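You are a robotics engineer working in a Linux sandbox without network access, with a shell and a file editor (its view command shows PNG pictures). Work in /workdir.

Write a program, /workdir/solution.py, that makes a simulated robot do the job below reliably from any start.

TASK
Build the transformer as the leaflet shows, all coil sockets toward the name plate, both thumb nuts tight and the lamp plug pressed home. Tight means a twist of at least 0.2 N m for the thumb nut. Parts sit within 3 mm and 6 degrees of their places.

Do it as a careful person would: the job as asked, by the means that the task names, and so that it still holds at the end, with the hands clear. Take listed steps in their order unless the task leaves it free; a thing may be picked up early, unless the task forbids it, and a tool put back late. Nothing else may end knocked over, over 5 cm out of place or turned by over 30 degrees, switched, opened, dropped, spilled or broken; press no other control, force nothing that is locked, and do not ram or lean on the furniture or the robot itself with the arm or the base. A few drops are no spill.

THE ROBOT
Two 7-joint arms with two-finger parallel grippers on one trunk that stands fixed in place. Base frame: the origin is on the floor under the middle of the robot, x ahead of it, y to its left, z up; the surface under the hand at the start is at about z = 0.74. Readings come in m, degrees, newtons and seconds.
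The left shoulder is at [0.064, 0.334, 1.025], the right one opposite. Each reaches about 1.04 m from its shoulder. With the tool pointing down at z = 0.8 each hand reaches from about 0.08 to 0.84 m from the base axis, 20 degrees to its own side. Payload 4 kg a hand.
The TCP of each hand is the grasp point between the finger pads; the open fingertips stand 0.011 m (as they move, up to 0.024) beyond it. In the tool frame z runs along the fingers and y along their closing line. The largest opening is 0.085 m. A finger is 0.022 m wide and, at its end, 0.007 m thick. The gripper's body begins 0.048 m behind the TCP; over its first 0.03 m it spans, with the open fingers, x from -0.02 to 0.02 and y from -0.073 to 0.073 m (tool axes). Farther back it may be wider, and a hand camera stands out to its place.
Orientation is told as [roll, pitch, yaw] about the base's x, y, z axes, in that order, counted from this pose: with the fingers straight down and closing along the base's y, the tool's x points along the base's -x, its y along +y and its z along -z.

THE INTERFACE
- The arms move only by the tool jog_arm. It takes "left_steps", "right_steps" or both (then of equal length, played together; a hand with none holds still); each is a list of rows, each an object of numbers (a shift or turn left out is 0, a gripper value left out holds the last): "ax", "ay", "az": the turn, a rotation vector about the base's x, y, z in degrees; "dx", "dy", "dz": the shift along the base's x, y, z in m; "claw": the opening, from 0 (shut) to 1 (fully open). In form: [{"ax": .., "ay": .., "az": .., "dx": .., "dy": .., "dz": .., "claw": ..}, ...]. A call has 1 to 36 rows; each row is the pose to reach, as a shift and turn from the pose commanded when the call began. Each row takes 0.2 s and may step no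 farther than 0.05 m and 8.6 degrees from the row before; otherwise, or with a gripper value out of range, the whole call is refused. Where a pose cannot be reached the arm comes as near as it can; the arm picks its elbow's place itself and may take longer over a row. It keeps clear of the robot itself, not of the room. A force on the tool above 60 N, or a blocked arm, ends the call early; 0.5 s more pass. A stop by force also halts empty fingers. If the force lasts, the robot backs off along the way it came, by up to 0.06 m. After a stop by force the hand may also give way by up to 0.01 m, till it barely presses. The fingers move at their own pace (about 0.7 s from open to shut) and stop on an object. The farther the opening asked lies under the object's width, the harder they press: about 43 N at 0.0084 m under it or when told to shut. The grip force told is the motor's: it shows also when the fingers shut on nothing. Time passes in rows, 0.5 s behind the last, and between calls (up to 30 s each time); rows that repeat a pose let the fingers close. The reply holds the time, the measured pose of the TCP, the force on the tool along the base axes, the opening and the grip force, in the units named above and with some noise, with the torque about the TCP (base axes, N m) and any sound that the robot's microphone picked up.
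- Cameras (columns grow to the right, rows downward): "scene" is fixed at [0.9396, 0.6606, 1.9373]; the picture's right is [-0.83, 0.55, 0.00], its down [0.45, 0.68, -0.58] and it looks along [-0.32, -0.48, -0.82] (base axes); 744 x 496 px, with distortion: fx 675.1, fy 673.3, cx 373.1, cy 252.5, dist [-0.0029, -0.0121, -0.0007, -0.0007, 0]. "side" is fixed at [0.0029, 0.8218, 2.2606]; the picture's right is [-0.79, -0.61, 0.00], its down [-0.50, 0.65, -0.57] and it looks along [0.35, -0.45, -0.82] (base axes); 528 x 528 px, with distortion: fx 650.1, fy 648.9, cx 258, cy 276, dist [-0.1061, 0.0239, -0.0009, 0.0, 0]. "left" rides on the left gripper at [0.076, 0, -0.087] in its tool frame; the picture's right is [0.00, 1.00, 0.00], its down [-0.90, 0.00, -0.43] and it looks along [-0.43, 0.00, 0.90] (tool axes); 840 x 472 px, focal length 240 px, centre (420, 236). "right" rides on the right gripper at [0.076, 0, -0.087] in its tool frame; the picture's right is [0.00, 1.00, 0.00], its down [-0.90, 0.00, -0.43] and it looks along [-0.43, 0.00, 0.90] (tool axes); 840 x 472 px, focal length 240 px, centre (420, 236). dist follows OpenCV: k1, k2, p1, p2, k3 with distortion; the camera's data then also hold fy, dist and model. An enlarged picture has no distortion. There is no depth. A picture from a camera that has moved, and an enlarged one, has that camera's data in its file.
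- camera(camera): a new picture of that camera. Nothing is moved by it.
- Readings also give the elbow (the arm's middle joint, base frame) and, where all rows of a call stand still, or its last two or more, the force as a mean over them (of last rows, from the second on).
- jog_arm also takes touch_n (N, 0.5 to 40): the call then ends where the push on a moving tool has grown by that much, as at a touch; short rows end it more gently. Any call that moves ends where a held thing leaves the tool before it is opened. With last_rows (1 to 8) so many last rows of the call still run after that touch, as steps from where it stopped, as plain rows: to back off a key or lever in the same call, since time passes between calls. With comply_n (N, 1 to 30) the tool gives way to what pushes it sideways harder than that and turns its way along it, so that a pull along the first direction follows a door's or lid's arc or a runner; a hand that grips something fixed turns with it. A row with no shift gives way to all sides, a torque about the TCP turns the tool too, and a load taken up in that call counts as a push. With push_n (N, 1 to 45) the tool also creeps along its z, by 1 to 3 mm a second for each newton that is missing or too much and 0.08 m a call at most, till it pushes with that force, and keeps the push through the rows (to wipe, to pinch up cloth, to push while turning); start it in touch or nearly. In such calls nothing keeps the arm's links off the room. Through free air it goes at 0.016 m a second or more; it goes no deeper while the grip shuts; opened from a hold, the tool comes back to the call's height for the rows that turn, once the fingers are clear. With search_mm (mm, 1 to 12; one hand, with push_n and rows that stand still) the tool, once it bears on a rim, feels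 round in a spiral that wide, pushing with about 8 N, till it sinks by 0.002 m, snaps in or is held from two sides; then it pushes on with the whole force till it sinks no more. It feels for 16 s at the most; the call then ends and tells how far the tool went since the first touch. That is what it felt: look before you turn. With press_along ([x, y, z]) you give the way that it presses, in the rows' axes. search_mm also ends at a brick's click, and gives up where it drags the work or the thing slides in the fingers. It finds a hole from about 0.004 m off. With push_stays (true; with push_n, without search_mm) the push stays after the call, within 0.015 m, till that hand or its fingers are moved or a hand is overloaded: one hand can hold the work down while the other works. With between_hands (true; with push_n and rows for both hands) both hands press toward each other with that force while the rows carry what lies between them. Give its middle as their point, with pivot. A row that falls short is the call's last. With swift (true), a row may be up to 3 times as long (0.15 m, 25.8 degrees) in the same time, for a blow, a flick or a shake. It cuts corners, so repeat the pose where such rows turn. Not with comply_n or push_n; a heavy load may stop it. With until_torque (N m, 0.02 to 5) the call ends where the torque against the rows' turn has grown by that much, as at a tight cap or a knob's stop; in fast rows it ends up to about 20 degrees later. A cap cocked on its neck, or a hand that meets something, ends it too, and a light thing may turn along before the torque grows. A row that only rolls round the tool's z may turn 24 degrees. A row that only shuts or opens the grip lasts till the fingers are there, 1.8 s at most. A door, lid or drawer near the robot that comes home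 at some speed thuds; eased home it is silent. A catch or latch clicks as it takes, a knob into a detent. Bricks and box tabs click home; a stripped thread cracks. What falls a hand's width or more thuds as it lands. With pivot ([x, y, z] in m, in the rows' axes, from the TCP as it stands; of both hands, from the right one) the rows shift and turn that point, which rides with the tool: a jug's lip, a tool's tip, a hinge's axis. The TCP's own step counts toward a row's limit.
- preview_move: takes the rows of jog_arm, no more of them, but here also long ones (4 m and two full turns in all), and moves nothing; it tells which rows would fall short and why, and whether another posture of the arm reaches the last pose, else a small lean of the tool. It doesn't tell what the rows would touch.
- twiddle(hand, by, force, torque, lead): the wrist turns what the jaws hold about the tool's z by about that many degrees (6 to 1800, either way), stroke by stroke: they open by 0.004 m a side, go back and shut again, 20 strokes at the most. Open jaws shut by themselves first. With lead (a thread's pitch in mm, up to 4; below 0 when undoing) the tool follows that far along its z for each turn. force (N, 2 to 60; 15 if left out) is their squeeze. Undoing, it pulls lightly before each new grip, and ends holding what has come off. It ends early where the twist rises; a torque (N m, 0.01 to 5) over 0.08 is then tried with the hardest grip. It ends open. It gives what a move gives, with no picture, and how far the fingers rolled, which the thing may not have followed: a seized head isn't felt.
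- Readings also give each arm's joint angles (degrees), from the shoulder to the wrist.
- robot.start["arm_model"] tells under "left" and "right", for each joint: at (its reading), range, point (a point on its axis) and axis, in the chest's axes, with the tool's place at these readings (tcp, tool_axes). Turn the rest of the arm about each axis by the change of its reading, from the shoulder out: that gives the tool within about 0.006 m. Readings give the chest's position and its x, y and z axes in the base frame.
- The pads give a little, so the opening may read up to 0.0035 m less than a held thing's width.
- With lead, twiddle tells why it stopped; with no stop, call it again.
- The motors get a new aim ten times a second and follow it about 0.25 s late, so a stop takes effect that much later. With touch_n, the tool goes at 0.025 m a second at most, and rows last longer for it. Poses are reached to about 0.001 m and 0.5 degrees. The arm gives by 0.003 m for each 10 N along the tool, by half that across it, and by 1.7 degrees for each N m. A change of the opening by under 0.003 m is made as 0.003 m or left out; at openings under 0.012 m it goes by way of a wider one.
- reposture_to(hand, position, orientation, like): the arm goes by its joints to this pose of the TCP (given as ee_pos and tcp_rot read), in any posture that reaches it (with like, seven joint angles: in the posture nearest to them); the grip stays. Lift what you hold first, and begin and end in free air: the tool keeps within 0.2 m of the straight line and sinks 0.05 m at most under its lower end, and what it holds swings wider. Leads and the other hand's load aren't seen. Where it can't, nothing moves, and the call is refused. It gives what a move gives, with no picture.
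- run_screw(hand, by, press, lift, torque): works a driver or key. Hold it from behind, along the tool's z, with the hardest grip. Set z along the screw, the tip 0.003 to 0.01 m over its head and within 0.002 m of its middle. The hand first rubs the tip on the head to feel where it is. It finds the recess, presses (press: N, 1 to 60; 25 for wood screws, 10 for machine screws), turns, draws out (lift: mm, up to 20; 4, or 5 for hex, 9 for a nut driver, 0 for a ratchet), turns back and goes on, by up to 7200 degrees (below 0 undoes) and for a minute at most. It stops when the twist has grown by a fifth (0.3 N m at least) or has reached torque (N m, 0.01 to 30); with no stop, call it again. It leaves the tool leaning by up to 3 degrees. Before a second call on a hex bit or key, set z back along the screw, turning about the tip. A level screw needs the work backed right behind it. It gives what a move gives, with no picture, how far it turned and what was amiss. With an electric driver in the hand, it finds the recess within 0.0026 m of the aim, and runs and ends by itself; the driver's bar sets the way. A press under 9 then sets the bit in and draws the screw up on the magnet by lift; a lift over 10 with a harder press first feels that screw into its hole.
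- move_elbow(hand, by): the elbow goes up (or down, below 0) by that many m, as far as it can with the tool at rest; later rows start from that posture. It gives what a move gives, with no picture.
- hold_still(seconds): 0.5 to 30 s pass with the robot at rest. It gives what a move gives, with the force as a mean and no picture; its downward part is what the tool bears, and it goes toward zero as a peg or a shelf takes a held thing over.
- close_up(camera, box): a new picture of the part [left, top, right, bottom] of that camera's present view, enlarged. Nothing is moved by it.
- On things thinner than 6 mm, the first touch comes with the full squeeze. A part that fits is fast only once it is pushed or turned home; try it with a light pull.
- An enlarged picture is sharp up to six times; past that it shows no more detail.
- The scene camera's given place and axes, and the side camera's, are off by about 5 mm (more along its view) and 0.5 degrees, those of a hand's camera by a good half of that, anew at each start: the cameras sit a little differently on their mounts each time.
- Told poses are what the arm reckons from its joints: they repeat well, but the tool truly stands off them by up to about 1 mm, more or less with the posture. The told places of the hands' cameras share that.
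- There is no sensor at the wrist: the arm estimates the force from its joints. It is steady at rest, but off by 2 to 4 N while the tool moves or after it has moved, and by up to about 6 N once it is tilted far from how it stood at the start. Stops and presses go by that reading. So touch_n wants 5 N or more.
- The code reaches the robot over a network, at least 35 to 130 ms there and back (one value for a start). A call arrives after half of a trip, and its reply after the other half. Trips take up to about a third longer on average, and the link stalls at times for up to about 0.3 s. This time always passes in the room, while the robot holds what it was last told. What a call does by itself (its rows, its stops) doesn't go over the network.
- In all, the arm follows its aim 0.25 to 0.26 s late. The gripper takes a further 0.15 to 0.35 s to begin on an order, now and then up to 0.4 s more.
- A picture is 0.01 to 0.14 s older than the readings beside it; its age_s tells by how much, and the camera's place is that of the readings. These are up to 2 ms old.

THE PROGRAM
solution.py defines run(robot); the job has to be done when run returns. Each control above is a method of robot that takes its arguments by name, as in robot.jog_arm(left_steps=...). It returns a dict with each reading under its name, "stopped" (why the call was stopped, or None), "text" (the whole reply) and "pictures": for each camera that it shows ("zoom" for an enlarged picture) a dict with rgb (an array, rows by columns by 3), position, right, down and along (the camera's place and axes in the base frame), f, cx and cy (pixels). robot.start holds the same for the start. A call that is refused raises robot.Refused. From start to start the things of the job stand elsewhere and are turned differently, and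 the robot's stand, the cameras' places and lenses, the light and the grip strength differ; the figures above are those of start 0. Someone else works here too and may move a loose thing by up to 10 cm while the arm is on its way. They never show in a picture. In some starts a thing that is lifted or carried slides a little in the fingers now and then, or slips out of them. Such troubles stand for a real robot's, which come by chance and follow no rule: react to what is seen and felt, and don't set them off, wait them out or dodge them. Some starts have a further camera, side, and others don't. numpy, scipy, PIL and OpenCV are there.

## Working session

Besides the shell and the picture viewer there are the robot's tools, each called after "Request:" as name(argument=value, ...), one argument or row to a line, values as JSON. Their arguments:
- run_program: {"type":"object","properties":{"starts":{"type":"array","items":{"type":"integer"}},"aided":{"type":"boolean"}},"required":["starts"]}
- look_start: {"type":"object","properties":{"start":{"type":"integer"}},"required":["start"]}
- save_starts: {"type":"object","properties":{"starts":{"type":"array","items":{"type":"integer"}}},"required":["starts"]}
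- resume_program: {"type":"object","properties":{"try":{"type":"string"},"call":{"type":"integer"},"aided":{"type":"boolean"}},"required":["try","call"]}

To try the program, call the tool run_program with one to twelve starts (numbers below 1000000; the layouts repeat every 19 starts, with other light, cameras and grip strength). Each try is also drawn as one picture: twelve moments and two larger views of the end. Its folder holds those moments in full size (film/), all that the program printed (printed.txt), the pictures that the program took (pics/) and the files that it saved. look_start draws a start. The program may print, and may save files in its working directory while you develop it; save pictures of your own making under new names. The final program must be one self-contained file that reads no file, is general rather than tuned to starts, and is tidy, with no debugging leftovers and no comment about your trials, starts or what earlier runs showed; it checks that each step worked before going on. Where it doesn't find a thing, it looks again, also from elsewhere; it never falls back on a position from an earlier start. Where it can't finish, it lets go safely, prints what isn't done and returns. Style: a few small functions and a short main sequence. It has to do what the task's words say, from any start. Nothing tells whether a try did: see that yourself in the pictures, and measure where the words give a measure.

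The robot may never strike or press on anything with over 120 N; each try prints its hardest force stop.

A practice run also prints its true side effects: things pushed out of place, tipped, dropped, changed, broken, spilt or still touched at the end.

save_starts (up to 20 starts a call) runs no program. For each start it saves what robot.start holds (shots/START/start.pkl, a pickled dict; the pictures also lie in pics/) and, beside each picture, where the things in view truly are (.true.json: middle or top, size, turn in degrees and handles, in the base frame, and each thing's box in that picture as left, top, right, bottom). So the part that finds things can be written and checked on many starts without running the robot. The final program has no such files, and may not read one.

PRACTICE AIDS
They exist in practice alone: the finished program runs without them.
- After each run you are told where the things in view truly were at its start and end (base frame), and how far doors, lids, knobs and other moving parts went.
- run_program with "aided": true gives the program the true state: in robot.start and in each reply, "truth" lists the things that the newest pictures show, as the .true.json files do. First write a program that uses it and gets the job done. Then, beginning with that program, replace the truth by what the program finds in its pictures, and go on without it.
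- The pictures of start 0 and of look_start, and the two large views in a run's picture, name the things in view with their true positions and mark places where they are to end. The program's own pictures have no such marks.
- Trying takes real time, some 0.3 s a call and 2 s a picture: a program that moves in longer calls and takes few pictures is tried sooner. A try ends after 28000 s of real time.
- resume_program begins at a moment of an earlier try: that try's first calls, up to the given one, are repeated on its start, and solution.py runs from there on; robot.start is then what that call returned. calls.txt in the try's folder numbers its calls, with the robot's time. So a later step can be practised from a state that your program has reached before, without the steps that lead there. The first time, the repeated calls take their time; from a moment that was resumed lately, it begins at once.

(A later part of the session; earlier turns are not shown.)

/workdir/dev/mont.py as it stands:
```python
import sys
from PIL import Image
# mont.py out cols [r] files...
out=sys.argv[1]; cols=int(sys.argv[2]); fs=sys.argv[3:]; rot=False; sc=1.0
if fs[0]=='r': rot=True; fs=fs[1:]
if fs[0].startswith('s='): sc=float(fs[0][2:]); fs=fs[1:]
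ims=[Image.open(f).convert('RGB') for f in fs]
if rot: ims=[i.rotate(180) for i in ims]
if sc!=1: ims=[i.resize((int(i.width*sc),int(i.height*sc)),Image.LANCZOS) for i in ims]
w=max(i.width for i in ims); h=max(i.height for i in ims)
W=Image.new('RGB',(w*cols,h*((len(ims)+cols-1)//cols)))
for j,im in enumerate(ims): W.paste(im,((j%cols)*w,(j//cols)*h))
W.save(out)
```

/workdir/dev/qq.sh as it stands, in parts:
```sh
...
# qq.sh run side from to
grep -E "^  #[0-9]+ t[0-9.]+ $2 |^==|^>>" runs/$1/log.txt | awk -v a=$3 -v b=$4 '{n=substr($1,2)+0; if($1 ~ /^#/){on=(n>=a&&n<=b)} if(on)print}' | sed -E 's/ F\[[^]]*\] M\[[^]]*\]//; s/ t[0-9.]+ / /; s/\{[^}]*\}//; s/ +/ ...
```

```bash
cd /workdir && awk '/#178 look/{on=1} on' runs/019_start34/log.txt | grep -vE "fit NUT q=0\.[0-3]" | uniq | sed -E 's/ t[0-9.]+ / /; s/ q\[[^]]*\]//; s/ +/ /g' | cut -c1-200 | grep -v "fit NUT q=0.[456]" | head -60; cd runs/019_start34; python3 ../../dev/mont.py /tmp/m.png 2 s=0.8 v171.png v178.png f171_NUT.jpg f178_NUT.jpg
```

```text
 #178 look left f=1442
 plan left nut at [729.4 104.3 740.2] [ 0.01 -0. 106.25]: left w26 [729.4 104.3 767.2] [ 0. -0. 16.25] -> [584.2 73.9 881.3] [ 0.01 -0.12 149.99] 0.1s
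 #179 l jog_8 -> [729.1 104.5 802. ] [ 0.3 -0. 16.1] F[-1.5 0.3 -0.9] M[-0.03 -0.09 -0.07] g44.3/0.0 L0.29 
 #180 l jog_14 {'touch_n': 10} -> [729.3 104.3 767.2] [-0.2 -0.1 16.4] F[-0.6 -0.7 -0.5] M[0.16 0. 0.03] g44.3/0.0 L0.29 
 truth thumb nut (731, 104, 747) -16.0 (26, 26, 14) {'tilt': 180, 'foot_top_z': [0.74, 0.754]}
 #181 l jog_4 -> [729.3 104.3 767.3] [-0.2 -0.1 16.4] F[-0.6 -0.6 -0.3] M[ 0.16 -0.01 0.04] g25.9/34.9 L0.29 
 #182 look left f=1442
 fit NUT q=0.76 x=[-0.11 -0.06 2.41 0.04 2.31 -0. ] n=124 0.0s
 truth thumb nut (732, 104, 777) -16.0 (26, 26, 14) {'tilt': 180, 'foot_top_z': [0.77, 0.784]}
 #183 l jog_6 -> [729.4 104.5 797. ] [-0.2 -0.1 16.4] F[-0.3 -0.2 -2.3] M[ 0.17 0.08 -0.03] g25.9/34.8 L0.29 
 truth thumb nut (600, 77, 898) 102.0 (26, 26, 14) {'tilt': 178, 'foot_top_z': [0.89, 0.905]}
 #184 l jog_19 -> [600.5 77. 917.8] [ 0. -1.9 135.1] F[-1. -0.5 -0.3] M[ 0.25 -0.15 -0.08] g25.9/35.1 L0.33 
 truth thumb nut (584, 73, 905) 117.0 (26, 26, 14) {'tilt': 178, 'foot_top_z': [0.898, 0.913]}
 #185 l jog_6 -> [584.5 73.2 925.4] [ 0.2 -2.3 149.8] F[-0.2 -0.6 -1.5] M[ 0.22 -0.01 0.03] g25.9/34.8 L0.33 
 #186 look left f=716
 fit NUT q=0.73 x=[-0.8 0.02 1.03 -0. -0.86 0. ] n=124 0.0s
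 fit BASE+CORE+RED+GREEN+YELLOW+YOKE+BAR q=0.66 x=[ 0.09 -0.47 1.13 0.03 0.04 0. ] n=444 0.3s
 truth thumb nut (585, 72, 884) 117.0 (26, 26, 14) {'tilt': 178, 'foot_top_z': [0.877, 0.892]}
 #187 l jog_6 -> [586.2 72.4 904.4] [ 0.1 -1.8 150.3] F[ 0.1 0. -0.9] M[-0.03 0.05 -0.05] g25.9/35.2 L0.34 
 truth thumb nut (585, 73, 870) 117.0 (26, 26, 14) {'tilt': 179, 'foot_top_z': [0.862, 0.877]}
 #188 l jog_9 {'touch_n': 18} -> [585.3 72.8 889.8] [ 0.1 -1.3 149.8] F[-0.4 -1.4 1. ] M[ 0.31 0.01 -0.01] g25.9/34.5 L0.34 
 truth thumb nut (585, 73, 861) 116.0 (26, 26, 14) {'tilt': 180, 'foot_top_z': [0.854, 0.868]}
 #189 l jog_4 -> [585.3 72.9 889.8] [ 0.1 -1.3 149.8] F[-0.4 -1.4 1.1] M[ 0.31 0.02 -0.01] g34.8/0.1 L0.34 
 #190 l jog_8 -> [585.3 72.8 939.9] [ 0.1 -1.2 149.8] F[-1. -0.7 -1.5] M[ 0.19 -0.18 0.07] g34.8/0.0 L0.33 
 #191 l jog_6 -> [584.5 73.6 923.5] [ 0.1 -0.2 149.8] F[-0.7 0.1 -0.5] M[ 0.12 -0.15 0.04] g85.3/0.1 L0.33 
 #192 look left f=828
 fit BASE+CORE+RED+GREEN+YELLOW+YOKE+BAR q=0.61 x=[ 0.36 -0.28 0.94 0.07 -0.06 0.06] n=322 0.3s
 in seat [ 0.2 0.4 -3.2] [-0.06 0.02 -0.27]
 #193 l jog_6 -> [584.2 74.4 908.2] [ -0.2 -0.1 153.4] F[-0.3 -0.6 -0.7] M[ 0.19 -0.01 0.08] g37.5/0.1 L0.34 
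 #194 l jog_13 {'touch_n': 10} -> [584. 73.8 877.9] [ -0.2 -0.2 153.4] F[-0.5 -0.2 0. ] M[0.11 0.04 0.06] g37.5/0.1 L0.34 
 #195 l twid {'hand': 'left', 'by': 900, 'lead': 1, 'torque': 0.35} -> [583.8 74.7 878.4] [ -0.6 -0.5 -26.8] F[-0.3 -1.2 -2.1] M[ 0.03 0.09 -0.07] g38.3/0.1 L0.22 fingers rolled: 900.0 strokes: 6 
 truth clamp bar (585, -9, 849) 89.0 (190, 22, 10) {'tilt': 0, 'foot_top_z': [0.844, 0.854]}
 truth thumb nut (585, 72, 861) -71.0 (26, 26, 14) {'tilt': 180, 'foot_top_z': [0.854, 0.868]}
 #196 l twid {'hand': 'left', 'by': 900, 'lead': 1, 'torque': 0.35} -> [583.4 73.4 879.6] [ -0.2 -0.5 -26.8] F[-0.1 0.3 0.1] M[0.04 0.11 0.08] g38.3/0.1 L0.22 fingers rolled: 720.0 strokes: 5 
 truth thumb nut (585, 72, 861) 108.0 (26, 26, 14) {'tilt': 180, 'foot_top_z': [0.854, 0.868]}
 #197 l twid {'hand': 'left', 'by': 900, 'lead': 1, 'torque': 0.35} -> [583.2 73.8 880.9] [ -0.4 -0.3 -27. ] F[-0.2 -1.2 -1.3] M[ 0.31 0.08 -0.06] g38.3/0.0 L0.21 fingers rolled: 900.0 strokes: 6 
 #198 l twid {'hand': 'left', 'by': 900, 'lead': 1, 'torque': 0.35} -> [582.7 73.4 880.6] [ -0.8 -0.4 -27.4] F[-0.7 -0.2 -0.7] M[ 0.1 -0.08 0.06] g38.3/0.2 L0.21 fingers rolled: 900.0 strokes: 6 
 truth thumb nut (584, 72, 861) -73.0 (26, 26, 14) {'tilt': 180, 'foot_top_z': [0.854, 0.868]}
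 #199 l twid {'hand': 'left', 'by': 900, 'lead': 1, 'torque': 0.35} -> [583.7 73.7 881.4] [ -1. -0.4 -27.8] F[-0.5 -1.2 -1.3] M[ 0.18 -0.09 0.01] g38.3/0.0 L0.21 fingers rolled: 720.0 strokes: 5 
 truth thumb nut (585, 72, 861) -72.0 (26, 26, 14) {'tilt': 180, 'foot_top_z': [0.854, 0.868]}
 #200 l twid {'hand': 'left', 'by': 900, 'lead': 1, 'torque': 0.35} -> [583.5 74.1 883.9] [ -1. -0.5 -27.9] F[-0.5 -1.5 -1.3] M[ 0.33 0.08 -0.06] g38.3/0.1 L0.21 fingers rolled: 720.0 strokes: 5 
 #201 l jog_8 -> [583.1 73.1 934.4] [ -1. -0.5 -27.9] F[ 0.3 0.1 -1.6] M[0.13 0.24 0.07] g38.3/0.0 L0.21 
>> left nut: the nut doesn't get tight: None
 #202 l jog_4 -> [583.6 74.2 934.4] [ -1. -0.5 -27.9] F[-0.4 0. -1. ] M[0.07 0.11 0.06] g47.3/0.1 L0.21 
 #203 l jog_8 -> [582.8 73.5 984.2] [ -1. -0.5 -27.9] F[ 0.9 -1.5 -2.6] M[ 0.29 0.23 -0.08] g47.3/0.0 L0.22 
 #204 l jog_14 -> [ 551.8 70.2 1000.2] [ -0.3 -0.5 -65. ] F[-1.3 0.7 -1.1] M[ 0.13 -0.11 -0.05] g85.3/0.1 L0.19 left hand out of reach, approached as far as the arm can: row 7 (row 7: joint 6, 7 at it
 #205 l jog_12 -> [ 550.9 70.7 1000.4] [ -0.3 -0.5 -65.5] F[ 0.4 0.2 -1. ] M[0.1 0.06 0.06] g85.3/0.0 L0.19 left hand out of reach, approached as far as the arm can: row 1 (row 1: joint 6, 7 at its en
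>> left nut: the left hand didn't get through: it fell short
 #206 l jog_4 -> [ 550.8 70.6 1000.3] [ -0.3 -0.4 -65.5] F[ 0.3 0.1 -1. ] M[0.11 0.05 0.07] g85.3/0.0 L0.19 
 #207 l jog_8 -> [ 549.2 69.9 1009.9] [ -0.3 -0.5 -65.5] F[ 0.1 -0.3 -1.2] M[ 0.15 0.12 -0.02] g85.3/0.1 L0.19 left hand out of reach, approached as far as the arm can: row 2 (row 2: joint 6, 7 at its
 #208 l jog_8 -> [ 548.5 70.7 1016.4] [ -0.3 -0.5 -65. ] F[ 0.8 -1.5 -2.7] M[0.33 0.19 0. ] g85.3/0.0 L0.19 left hand out of reach, approached as far as the arm can: row 2 (row 2: joint 6, 7 at its en
>> left nut: the left hand didn't get through: it fell short
 #209 l jog_4 -> [ 548.5 70.8 1016.3] [ -0.3 -0.5 -65. ] F[ 0.8 -1.5 -2.7] M[ 0.33 0.2 -0.01] g85.3/0.0 L0.19 
 #210 l jog_8 -> [ 547. 70.2 1024.6] [ 0. -0.8 -65. ] F[-0.9 -1.2 -1.6] M[ 0.19 -0.17 -0.09] g85.3/0.2 L0.19 left hand out of reach, approached as far as the arm can: row 2 (row 2: joint 6, 7 at its e
 #211 l jog_8 -> [ 546. 70.4 1031.9] [ 0. -0.8 -64.5] F[-0.7 0. -2.1] M[ 0.05 -0.01 -0.05] g85.3/0.1 L0.19 left hand out of reach, approached as far as the arm can: row 2 (row 2: joint 6, 7 at its end
>> left nut: the left hand didn't get through: it fell short
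>> gave up: the left nut can't be built in
 #212 l jog_4 -> [ 546. 70.5 1031.9] [ 0. -0.8 -64.5] F[-0.7 0. -2.1] M[ 0.06 -0.01 -0.05] g85.3/0.0 L0.19 
 #213 l jog_8 -> [ 543.4 70.7 1039.9] [ 0.4 -1.3 -64.5] F[ 0.1 -0.7 -1.4] M[ 0.29 0.1 -0.01] g85.3/0.0 L0.19 left hand out of reach, approached as far as the arm can: row 2 (row 2: joint 6, 7 at its e
 #214 l jog_8 -> [ 542.3 70.2 1047.4] [ 0.4 -1.3 -64. ] F[-0.7 -1. -2. ] M[ 0.19 0.06 -0.02] g85.3/0.1 L0.19 left hand out of reach, approached as far as the arm can: row 2 (row 2: joint 6, 7 at its e
```

View /tmp/m.png

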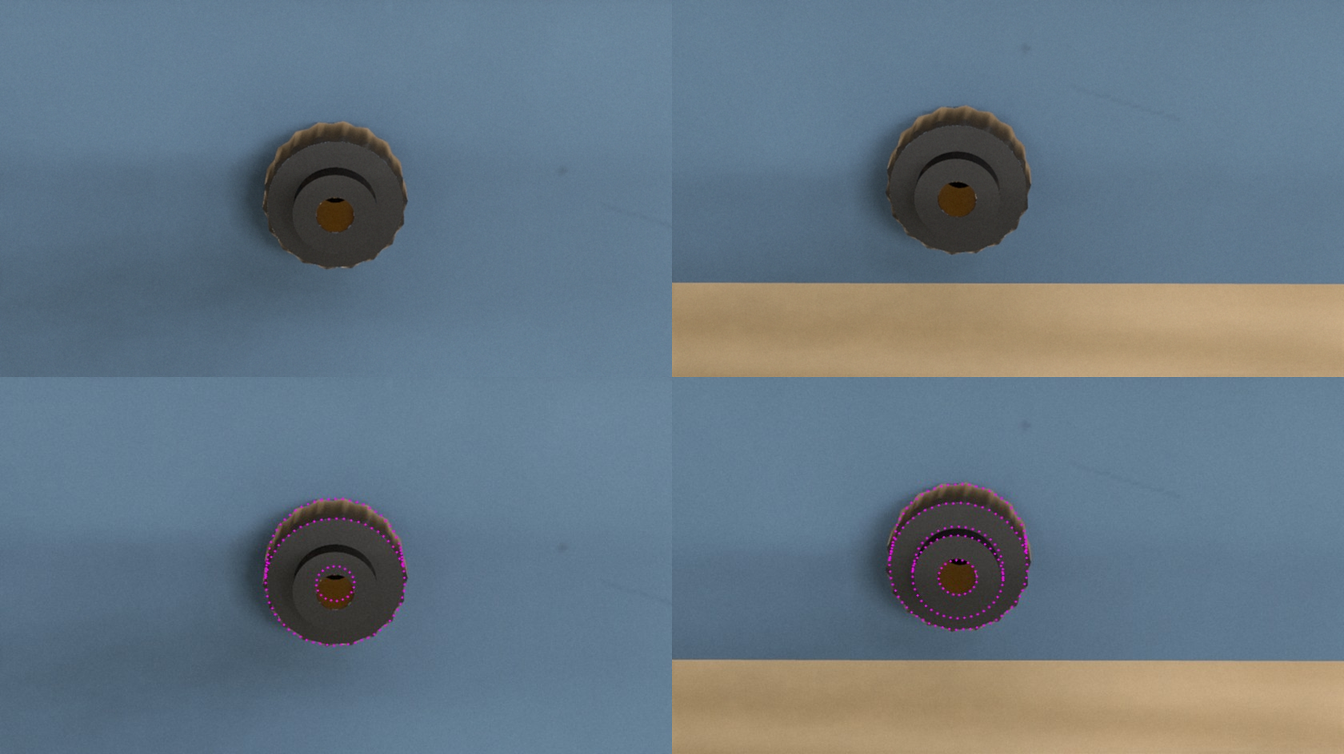

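```bash
cd /workdir && f(){ grep -vE "fit [A-Z]* q=0\.[0-3]" runs/019_start$1/log.txt | uniq | grep -B$2 -A$3 -m1 "^>>" | sed -E 's/ t[0-9.]+ / /; s/ q\[[^]]*\]//; s/ M\[[^]]*\]//; s/ +/ /g; s/foot_top_z/z/' | cut -c1-170; }; for s in 37 35 28 25; do echo "=== $s"; f $s 9 0; done; echo === 31; f 31 60 0 | grep -E "plan|look|truth|>>|fit"
```

```text
=== 37
 #177 r jog_9 -> [ 435. -214.1 836.6] [ 0.3 -0.1 -173. ] F[1. 0.4 0.5] g85.3/0.1 L0.22 
 #178 look right f=1436
 fit NUT q=0.70 x=[-1.69 3.45 -0.06 0. -0.01 1.15] n=121 0.0s
 fit NUT q=0.70 x=[-1.69 3.45 -0.06 0. -0.01 1.15] n=121 0.1s
 plan right nut at [ 433.5 -210.7 739.6] [ -0. 0.01 -171.35]: right w26 [ 433.4 -210.7 766.6] [ 0. -0. -171.35] -> [634.7 -92. 880.6] [ 0. 0.02 -150.06] 0.1s
 truth thumb nut (451, -114, 747) -21.0 (26, 26, 14) {'tilt': 0, 'z': [0.74, 0.754]}
 #179 r jog_7 -> [ 433. -210.7 801.5] [ -0.2 -0.1 -171.3] F[1.5 0.1 0.2] g44.4/0.1 L0.23 
 #180 r jog_14 {'touch_n': 10} -> [ 433.5 -211. 766.5] [ 0.2 0.3 -171.2] F[0.6 0.4 0.7] g44.4/0.1 L0.24 
 #181 r jog_4 -> [ 433.5 -211. 766.6] [ 0.2 0.3 -171.2] F[0.4 0.6 0.8] g15.3/0.0 L0.24 
>> right nut: the right nut isn't in the fingers
=== 35
 #137 l jog_10 -> [653.3 135.4 871.6] [ 0. -0.3 -179.8] F[ 0.4 -1.4 1.1] g85.1/0.0 L0.23 
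 #138 l jog_8 -> [708.3 85.7 836.5] [ 0.4 0.1 -179.9] F[ 1.1 -0.6 -0.8] g85.1/0.1 L0.27 
 #139 look left f=1436
 fit NUT q=0.78 x=[-1.59 1.45 0.03 0. -0.02 4.01] n=121 0.0s
 plan left nut at [707.2 87.5 739.7] [ -0. 0.02 -175.99]: left w26 [707.2 87.5 766.8] [ 0. -0. -175.99] -> [584.6 21.9 880.1] [ 0.1 0.03 150.12] 0.1s
 truth thumb nut (691, -3, 747) 159.0 (26, 26, 14) {'tilt': 0, 'z': [0.74, 0.754]}
 #140 l jog_7 -> [707.3 87.9 801.9] [ -0.1 0.1 -176.1] F[ 0.5 -2. 2.2] g44.0/0.0 L0.27 
 #141 l jog_14 {'touch_n': 10} -> [707.1 86.9 766.3] [ -0.1 0.1 -176.1] F[ 0.4 -3.5 0.2] g44.0/0.1 L0.27 
 #142 l jog_4 -> [707.1 86.9 766.4] [ -0.1 0.1 -176.1] F[ 0.3 -3.5 0.3] g14.7/0.0 L0.27 
>> left nut: the left nut isn't in the fingers
=== 28
 #58 l jog_4 -> [489.7 74.8 775.2] [ 0.1 0.2 77. ] F[ 1.1 -1.3 0.4] g54.8/50.6 L0.27 
 #59 look left f=637
 fit RED q=0.83 x=[-0.31 -0.16 0.31 -0.09 -0.59 -0.01] n=194 0.1s
 truth red coil (490, 75, 774) -103.0 (48, 55, 48) {'tilt': 0, 'z': [0.75, 0.799]}
 #60 l jog_6 -> [489.9 74.7 805.4] [ 0.1 0.2 77.1] F[ 2.3 -2.3 -2.9] g54.8/51.1 L0.26 
 truth red coil (631, 25, 858) -90.0 (48, 55, 48) {'tilt': 0, 'z': [0.834, 0.882]}
 #61 l jog_17 -> [631.8 24.7 888.4] [ 0.1 0.4 89.6] F[ 2.4 -3. -3.4] g54.8/50.9 L0.30 
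 #62 l jog_1 -> [631.8 24.7 888.6] [ 0.1 0.4 89.6] F[ 2.5 -2.9 -3.5] g54.8/51.5 L0.30 
 #63 look left f=465
>> red coil: the red coil isn't seen in the fingers
=== 25
checkpoint 111
 plan yoke at [463.5 82.7 740.1] [ 0. 0. 82.5]: right w20 [463.5 82.7 768.4] [ 0. -0. 172.5] -> [635.1 -60.6 852.4] [ -0.12 -0. -90.03] 0.0s
 #112 r jog_18 -> [463.8 82.8 838.5] [ 0. 0. 172.4] F[ 2.1 1.4 -1.3] g85.1/0.1 L0.43 
 #113 look right f=639
 fit YOKE q=0.78 x=[-0.42 1.48 -0.66 -0.01 -0.03 2.93] n=99 0.0s
 plan yoke at [463.1 84.2 739.4] [ 0.03 -0. -94.57]: right w20 [463.1 84.2 767.7] [ 0. -0. 175.43] -> [635.1 -60.6 852.4] [ -0.12 -0.03 -90.03] 0.0s
 truth iron yoke (426, 129, 750) -8.0 (90, 20, 20) {'tilt': 0, 'z': [0.74, 0.76]}
 #114 r jog_7 -> [463.1 84.1 802.6] [ 0. 0.1 175.3] F[-0.7 0.4 -1.8] g38.1/0.1 L0.44 
 #115 r jog_14 {'touch_n': 10} -> [463.4 85.4 776.8] [ -0.2 0.2 175.3] F[2.5 0.9 1.5] g38.1/0.3 L0.45 stopped in row 11 (right hand): the force on the tool changed by as 
>> yoke: the fingers met something on the way to the yoke
=== 31
 fit RED q=0.40 x=[ 4.34 1.01 0.18 -0.04 0.01 0.03] n=122 0.0s
 fit RED q=0.55 x=[ 3.37 2.66 -0.64 0.07 0. 0.03] n=122 0.0s
 fit RED q=0.58 x=[-0.8 -0.66 -0.03 0.05 0.01 0.05] n=165 0.0s
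 fit RED q=0.73 x=[ 3.46 2.56 -0.42 0.03 -0.01 -0.14] n=135 0.0s
 fit RED q=0.59 x=[-0.77 -0.68 -0.01 0.03 -0. 0.1 ] n=164 0.0s
 plan red coil at [753.3 104. 739.8] [ 0.01 0.03 -94.58]: left w55 [751.5 107.7 775.8] [ 0. 10. 175.42] -> [631.5 72.8 805.6] [ 0.01 10.04 -89.97] 0.0s
 #57 look left f=894
 fit RED q=0.71 x=[-3.35 -2.46 -0.05 -0. 0. -0.03] n=192 0.1s
 fit RED q=0.55 x=[-0.17 -6.74 -0.21 0.01 -0. 0.15] n=221 0.1s
 fit RED q=0.50 x=[ 3.76 -3.26 -0.12 0. -0.01 -0.96] n=178 0.1s
 fit RED q=0.66 x=[ 0.34 0.4 -0.37 0.01 0. 0.11] n=221 0.1s
 fit RED q=0.43 x=[-3.38 -2.35 0.07 0.01 -0.02 -0.22] n=162 0.1s
 fit RED q=0.50 x=[ 0.2 -0.02 -0.01 -0.03 -0. -0.18] n=170 0.1s
 fit RED q=0.40 x=[ 0.72 0.7 -0.3 0.01 0.08 -0.11] n=170 0.1s
 fit RED q=0.43 x=[-3.38 -2.35 0.07 0.01 -0.02 -0.22] n=162 0.1s
 fit RED q=0.43 x=[ 0.07 0.01 -0.02 -0.01 0.02 -0.21] n=226 0.1s
 fit RED q=0.44 x=[ 1.08 2.43 -0.07 0.03 0.03 0.88] n=178 0.1s
 fit RED q=0.48 x=[ 1.17 2.4 -0.13 0.03 -0. 0.31] n=158 0.1s
 fit RED q=0.49 x=[ 1.16 2.41 -0.19 0.04 0.04 0.57] n=122 0.0s
 fit RED q=0.48 x=[ 1.17 2.4 -0.13 0.03 -0. 0.31] n=158 0.1s
 fit RED q=0.67 x=[-3.35 -2.39 0.05 -0.01 0.01 -0.08] n=136 0.1s
 fit RED q=0.68 x=[ 0.38 0.37 -0.55 0. 0.01 0.34] n=164 0.1s
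 fit RED q=0.60 x=[-3.4 -2.33 0.09 0.01 -0.03 -0.28] n=122 0.1s
 fit RED q=0.66 x=[ 0.31 0.2 -0.52 0. 0.01 0.24] n=165 0.1s
 plan red coil at [753.7 104.8 739.8] [-0. 0. -4.61]: left w55 [750.4 107.2 775.7] [ 0. 10. 85.39] -> [631.5 77.1 805.6] [ 0.01 9.95 90.04] 0.0s
 #59 look left f=894
 fit RED q=0.58 x=[ 2.69 -4.48 -0.01 0.01 0. 0.21] n=178 0.1s
 fit RED q=0.61 x=[ 6.68 -1.22 -0.06 0.03 -0. 0.11] n=221 0.1s
 fit RED q=0.78 x=[ 3.32 2.58 -0.34 0.01 -0. 0.18] n=191 0.1s
 fit RED q=0.65 x=[-0.67 -0.67 0.01 0.02 -0.01 0.12] n=221 0.1s
 fit RED q=0.42 x=[ 3.35 2.97 -0.32 -0.03 0.01 0.07] n=162 0.1s
 fit RED q=0.41 x=[-0.73 -0.32 -0.17 -0.01 0.01 0.06] n=170 0.1s
 fit RED q=0.40 x=[ 3.26 1.98 -0.34 -0.01 0. 0.17] n=180 0.1s
 fit RED q=0.42 x=[ 3.33 2.99 -0.32 -0.04 0.01 0.1 ] n=162 0.1s
 fit RED q=0.40 x=[ 3.27 1.97 -0.34 -0.01 0.01 0.2 ] n=180 0.1s
 fit RED q=0.62 x=[ 3.34 2.7 -0.74 0.05 0. 0.08] n=122 0.1s
 fit RED q=0.58 x=[-0.8 -0.61 0.04 0.04 0. 0.05] n=165 0.1s
 fit RED q=0.75 x=[ 3.34 2.61 -0.66 0.01 -0.01 0.09] n=135 0.1s
 fit RED q=0.58 x=[-0.73 -0.62 0.05 0.03 -0.01 0.09] n=165 0.1s
 plan red coil at [753.3 104.2 739.4] [ -0. 0.01 -94.43]: left w55 [751.4 107.8 775.4] [ 0. 10. 175.57] -> [631.5 72.8 805.6] [ -0. 10.04 -89.97] 0.0s
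 #61 look left f=894
 fit RED q=0.72 x=[-3.34 -2.6 0.03 -0.01 0.01 -0.24] n=192 0.1s
 fit RED q=0.56 x=[-0.18 -6.88 -0.18 0. -0.01 0.01] n=221 0.1s
 fit RED q=0.51 x=[ 3.89 -3.23 0.07 0. -0.01 -0.57] n=178 0.0s
 fit RED q=0.67 x=[ 0.29 0.17 -0.42 -0.01 0.01 -0.12] n=221 0.1s
 fit RED q=0.43 x=[-3.34 -2.49 0.17 0.01 -0.01 -0.29] n=162 0.0s
 fit RED q=0.55 x=[ 0.34 -0.03 -0.28 -0.02 0.03 -0.07] n=170 0.0s
 fit RED q=0.45 x=[ 0.42 0.44 -0.4 0. 0.03 -0.1 ] n=170 0.0s
 fit RED q=0.43 x=[-3.34 -2.49 0.17 0.01 -0.01 -0.29] n=162 0.0s
 fit RED q=0.43 x=[ 1.2 2.35 -0.1 0.03 0.03 0.49] n=178 0.1s
 fit RED q=0.48 x=[ 1.22 2.34 -0.12 0.03 0. 0.15] n=158 0.1s
 fit RED q=0.49 x=[ 1.27 2.33 -0.18 0.03 0.02 0.25] n=122 0.0s
 fit RED q=0.48 x=[ 1.22 2.34 -0.11 0.03 0. 0.16] n=158 0.0s
 fit RED q=0.67 x=[-3.32 -2.53 0.14 -0.01 0.01 -0.24] n=136 0.0s
 fit RED q=0.72 x=[ 0.34 0.25 -0.61 0.01 0.01 0.02] n=165 0.0s
 fit RED q=0.57 x=[-3.33 -2.49 0.19 0.02 -0.01 -0.27] n=122 0.0s
 fit RED q=0.72 x=[ 0.29 0.1 -0.58 -0.01 0.01 -0.07] n=165 0.1s
>> red coil: no good grasp is found for the red coil
```

```bash
cd /workdir && grep -A32 "#61 l" runs/019_start28/log.txt | sed -E 's/ t[0-9.]+ / /; s/ q\[[^]]*\]//; s/ M\[[^]]*\]//; s/ +/ /g; s/foot_top_z/z/' | cut -c1-170 | head -24; python3 dev/mont.py /tmp/m.png 2 s=0.8 runs/019_start31/v057.png runs/019_start31/f057_RED.jpg runs/019_start31/v059.png runs/019_start28/v063.png
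```

```text
(no output)
```

View /tmp/m.png

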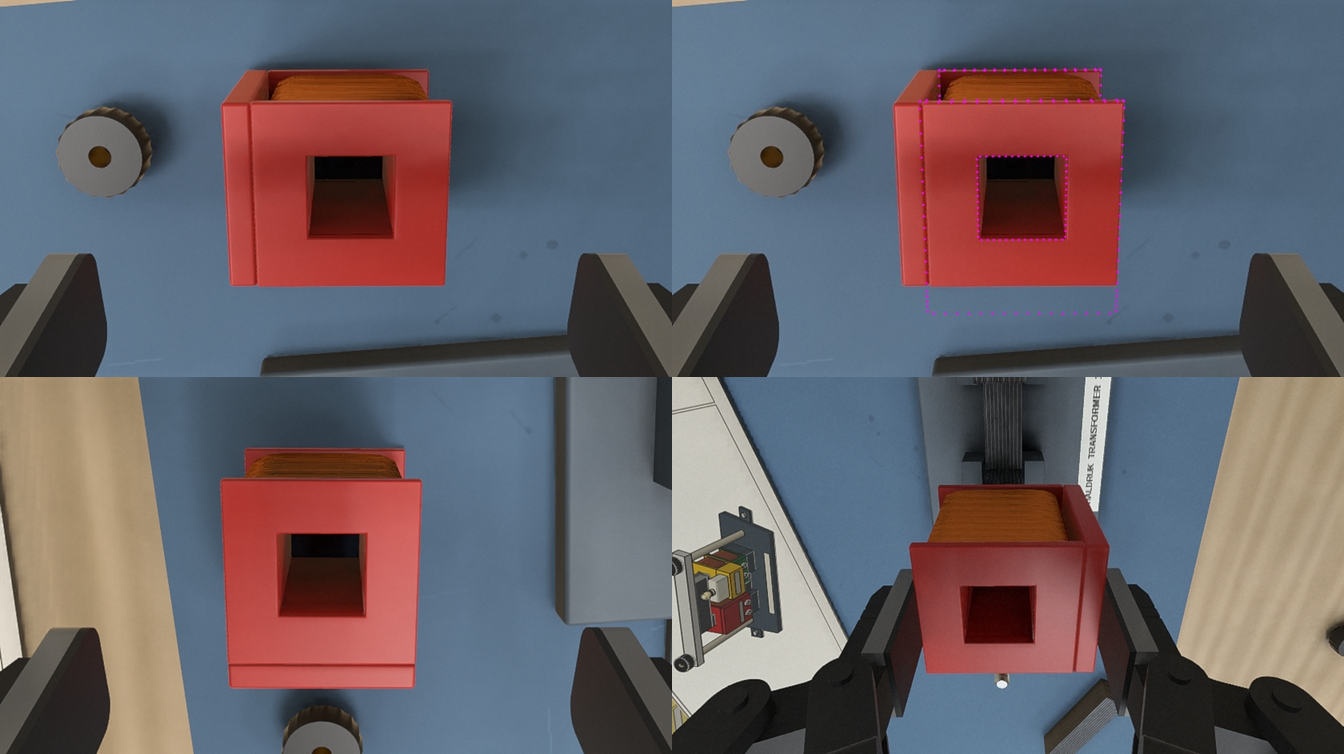

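```bash
cd /workdir && grep -A26 "#61 t" runs/019_start28/log.txt | sed -E 's/ t[0-9.]+ / /; s/ q\[[^]]*\]//; s/ M\[[^]]*\]//; s/ +/ /g; s/foot_top_z/z/' | cut -c1-170 | head -16; cat dev/replay.py dev/ev1.py; ls runs | cut -c1-3 | uniq -c | tr '\n' ' '; du -sh runs; df -h /workdir | tail -1
```

```text
 #61 l jog_17 -> [631.8 24.7 888.4] [ 0.1 0.4 89.6] F[ 2.4 -3. -3.4] g54.8/50.9 L0.30 
 #62 l jog_1 -> [631.8 24.7 888.6] [ 0.1 0.4 89.6] F[ 2.5 -2.9 -3.5] g54.8/51.5 L0.30 
 #63 look left f=465
 fit RED q=0.21 x=[-0.4 0.09 -1.41 0.09 1.27 0.09] n=193 0.1s
>> red coil: the red coil isn't seen in the fingers
 truth red coil (505, -10, 770) -90.0 (48, 55, 48) {'tilt': 0, 'z': [0.745, 0.794]}
 #64 l jog_17 -> [505.9 -9.8 800.3] [-0.1 0.5 90. ] F[ 1.6 -1.3 -3.1] g54.8/50.6 L0.32 
 truth red coil (506, -10, 764) -89.0 (48, 55, 48) {'tilt': 1, 'z': [0.74, 0.789]}
 #65 l jog_12 {'touch_n': 10} -> [505.6 -10.1 795. ] [-0.5 0.7 90.5] F[ 2.7 -2.1 -1.6] g54.8/50.7 L0.33 stopped in row 5 (left hand): the force on the tool changed by as 
 truth red coil (505, -10, 764) -89.0 (48, 55, 48) {'tilt': 0, 'z': [0.74, 0.788]}
 #66 l jog_4 -> [505.6 -10.2 795.1] [-0.5 0.7 90.5] F[ 2.8 -2. 0. ] g64.4/0.0 L0.33 
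 #67 l jog_8 -> [505.2 -10.4 844.7] [-0.5 0.7 90.5] F[ 0.9 -1.9 -2.2] g64.4/0.0 L0.31 
 #68 l jog_4 -> [505.1 -10.4 844.6] [-0.5 0.7 90. ] F[ 0.7 -1.9 -2. ] g73.3/0.1 L0.31 
 #69 l jog_8 -> [505.2 -10.2 895. ] [-0.5 0.7 90. ] F[ 2.5 -2.2 0.5] g73.3/0.0 L0.30 
 #70 l jog_19 -> [ 460. 170. 1038.2] [ 0. -0.1 -179.7] F[ 2.2 -2.8 -0.3] g85.1/0.0 L0.23 
 #71 look left f=240
import pickle,sys,glob,time,collections,numpy as np,cv2
def load(subs=()):
    src=''.join(open(f).read() for f in sorted(glob.glob('/workdir/src/*.py')))
    for a,b in subs:
        assert a in src,a; src=src.replace(a,b)
    g={'__name__':'sol'}; exec(src,g); return g
def records(pat):
    for d in sorted(glob.glob('/workdir/runs/'+pat)):
        try: R=pickle.load(open(d+'/fits.pkl','rb'))
        except FileNotFoundError: continue
        for r in R: r['dir']=d; yield r
_V={}
def view(g,r):
    key=(r['dir'],r['n'])
    if _V.get('k')!=key:
        T=r['hand']@g['CAMERA']; pic=dict(rgb=cv2.imread(f"{r['dir']}/v{r['n']:03d}.png")[:,:,::-1],f=r['f'],cx=r['centre'][0]+.5,cy=r['centre'][1]+.5,position=T[:3,3],right=T[:3,0],down=T[:3,1],along=T[:3,2])
        _V['k']=key; _V['pic']=pic
    return g['View'](_V['pic'],np.linalg.inv(r['hand'])@r['pose'],r['gap'])
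def shape(g,n): s=g[n]; return s.shape if hasattr(s,'colour') else s
def refit(g,r,guess=None,spread=None):
    return g['fit_pose'](view(g,r),shape(g,r['shape']),r['guess'] if guess is None else guess,r['spread'] if spread is None else spread,[(shape(g,n),p) for n,p in r['covers']],r['axes'])
def delta(g,r,pose,guess=None):
    guess=r['guess'] if guess is None else guess
    m=np.r_[shape(g,r['shape']).middle,1]; return np.r_[(pose@m-guess@m)[:3]*1000,g['turn_of'](pose@np.linalg.inv(guess))]
from replay import *
np.set_printoptions(precision=2,suppress=True,linewidth=200)
C="count = max(1, round(np.linalg.norm(way) / pitch))"
NULL=("    return settle(sights, search(sights, x, np.minimum(spread, spread / 4 + 0.2)), spread)","    return max(settle(sights, search(sights, x, np.minimum(spread, spread / 4 + 0.2)), spread), settle(sights, 0 * x, spread), key=lambda r: r[1])")
W="weights = pulls.max(1) * 30 *"
V={'old':[], 'null':[NULL],'cap16':[NULL,(C,"count = max(1, round(min(np.linalg.norm(way), 0.024 if pitch<0.004 else 9) / pitch))")],
 'cap16w8':[NULL,(C,"count = max(1, round(min(np.linalg.norm(way), 0.024 if pitch<0.004 else 9) / pitch))"),(W,"weights = pulls.max(1) * 8 *")]}
R=list(records('016*'))
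for vn,subs in V.items():
    g=load(subs); S=collections.defaultdict(list); last={}; tab=collections.defaultdict(list)
    for r in R:
        sp=tuple(r['spread']); k=(r['dir'],r['shape'])
        if sp==g['IN_HAND']:
            if k in last and last[k][0]>r['n']-8:
                p,q=refit(g,r,last[k][1]); S['hover',r['shape']].append(np.r_[delta(g,r,p,last[k][1]),q])
            else:
                p,q=refit(g,r); S['pick',r['shape']].append(np.r_[delta(g,r,p),q]); last[k]=(r['n'],p)
        elif sp in(g['GUIDED'],g['LAID']) and last.get('n')!=(k,r['n']):
            last['n']=(k,r['n']); p,q=refit(g,r); d=delta(g,r,p)
            if q>0.55: S['seat',r['shape']].append(np.r_[d,q])
        elif sp==g['ON_TABLE'] and r['shape'] in('RED','GREEN','YELLOW','PLUG'): tab[r['shape'],r['dir'],r['n']].append(refit(g,r)[1])
    print('=====',vn)
    for k in sorted(S):
        a=np.array(S[k]); print(f"{k[0]:5} {k[1]:6}",len(a),'rms',np.sqrt((a[:,[0,1,2,4]]**2).mean(0)),'max',abs(a[:,[0,1,2,4]]).max(0),'q %.2f'%a[:,6].min())
    print({s:[round(float(np.diff(sorted(v))[-1]),2) for k,v in tab.items() if k[0]==s and max(v)>.3] for s in('RED','GREEN','YELLOW','PLUG')})
      1 002       1 003       1 004       1 005       1 006       1 007       6 008       7 009       1 010       1 011       1 012       1 013       1 014       2 015       4 016      12 017       6 018      12 019 4.3G	runs
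/dev/vda        252G  5.8G   76G   8% /
```

```bash
cd /workdir && for s in 24 32; do awk '/== lamp plug/{on=1} on' runs/019_start$s/log.txt | grep look | tr '\n' ' '; echo; done; ls runs/019_start24/ | grep "^v" | tr '\n' ' '; ls runs/018*/ | head -80 | tr '\n' ' '; cat dev/t_drop.py
```

```text
  #197 look left f=1041   #201 look left f=918   #207 look left f=465   #215 look left f=762   #226 look left f=762 
  #207 look left f=1041   #211 look left f=1320   #216 look left f=629   #225 look left f=742   #235 look left f=742 
v005.png v008.png v011.png v012.png v015.png v016.png v021.png v024.png v027.png v028.png v031.png v032.png v034.png v038.png v041.png v047.png v054.png v058.png v061.png v067.png v074.png v078.png v082.png v088.png v091.png v096.png v102.png v108.png v111.png v115.png v119.png v125.png v127.png v131.png v135.png v141.png v148.png v152.png v156.png v162.png v170.png v172.png v176.png v179.png v186.png v194.png v197.png v201.png v207.png v215.png v226.png runs/018_start13/: calls.txt f010_PADS.jpg f011_BASE.jpg f014_PADS.jpg f015_BASE.jpg f025_PADS.jpg f026_BASE.jpg f029_PADS.jpg f030_BASE.jpg f032_CORE.jpg f037_CORE.jpg f048_RED.jpg f052_RED.jpg f063_GREEN.jpg f067_GREEN.jpg f075_YELLOW.jpg f079_YELLOW.jpg f091_YOKE.jpg f095_YOKE.jpg f103_BAR.jpg f107_BAR.jpg f115_NUT.jpg f119_NUT.jpg f130_NUT.jpg f134_NUT.jpg film film.png fits.pkl log.txt pics printed.txt solution.py survey158.pkl survey169.pkl survey30.pkl v005.png v007.png v010.png v011.png v014.png v015.png v020.png v022.png v025.png v026.png v029.png v030.png v032.png v037.png v043.png v048.png v052.png v058.png v063.png v067.png v073.png v075.png v079.png v085.png v091.png v095.png v101.png v103.png v107.png v113.png v115.png v119.png v125.png v130.png v134.png v141.png v145.png v149.png v151.png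 v156.png v158.png v160.png v162.png v167.png 

def run(robot):
    bench = Bench(robot); take_stock(bench); rng=np.random.default_rng(int(robot.start['left_ee_pos'][0]*1e4))
    for name in list(STEPS):
        try:
            grasp,goal=pick(bench,name); arm=grasp.arm; frac=rng.uniform(0.1,1.0)
            def follow(poses,gap=None,arm=arm):
                if len(poses)<6: return Arm.follow(arm,poses,gap)
                k=max(1,int(len(poses)*frac)); a=max(0,k-3)
                if a: Arm.follow(arm,poses[:a],gap)
                log('DROP',name,f'{frac:.2f} base',arm.base[:2,3]*1000,'part at',ps(poses[min(k+1,len(poses)-1)]@grasp.hold))
                P=(poses+poses[-1:]*4)[a:k+4]; start=arm.pose; rows=[]
                for i,p in enumerate(P):
                    m=np.r_[p[:3,3]-start[:3,3],turn_of(p@inv(start))]; rows.append(dict(zip(("dx","dy","dz","ax","ay","az"),m.tolist())))
                    if i>=k-a-1: rows[-1]['claw']=min(1,(grasp.width+.012)/OPEN)
                arm.call('jog_arm',**{arm.name+'_steps':rows}); raise Setback('dropped')
            for o in bench.arms:
                if o is not arm: bench.park(o)
            arm.follow=follow
            try: bench.travel(arm,raised(goal@inv(grasp.hold),STEPS[name].slide*MM+0.03),load=[(STEPS[name].kind.shape,grasp.hold)])
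            finally: del arm.follow
        except Setback as e: log('>>',name,e)
        for arm in bench.arms:
            if not arm.parked:
                arm.set_gap(min(OPEN,arm.gap+.01)); bench.held=None; rise(arm,0.10); arm.look()
        bench.loose.pop(name,None)
        bench.loose['zz'+name]=None; del bench.loose['zz'+name]
    look_again(bench,0.17); look_again(bench,0.06)
    for arm in bench.arms: bench.park(arm)
```

```bash
cd /workdir && python3 dev/mont.py /tmp/m.png 2 s=0.9 runs/019_start24/v226.png runs/019_start32/v235.png runs/019_start24/v207.png runs/019_start32/v216.png
```

```text
(no output)
```

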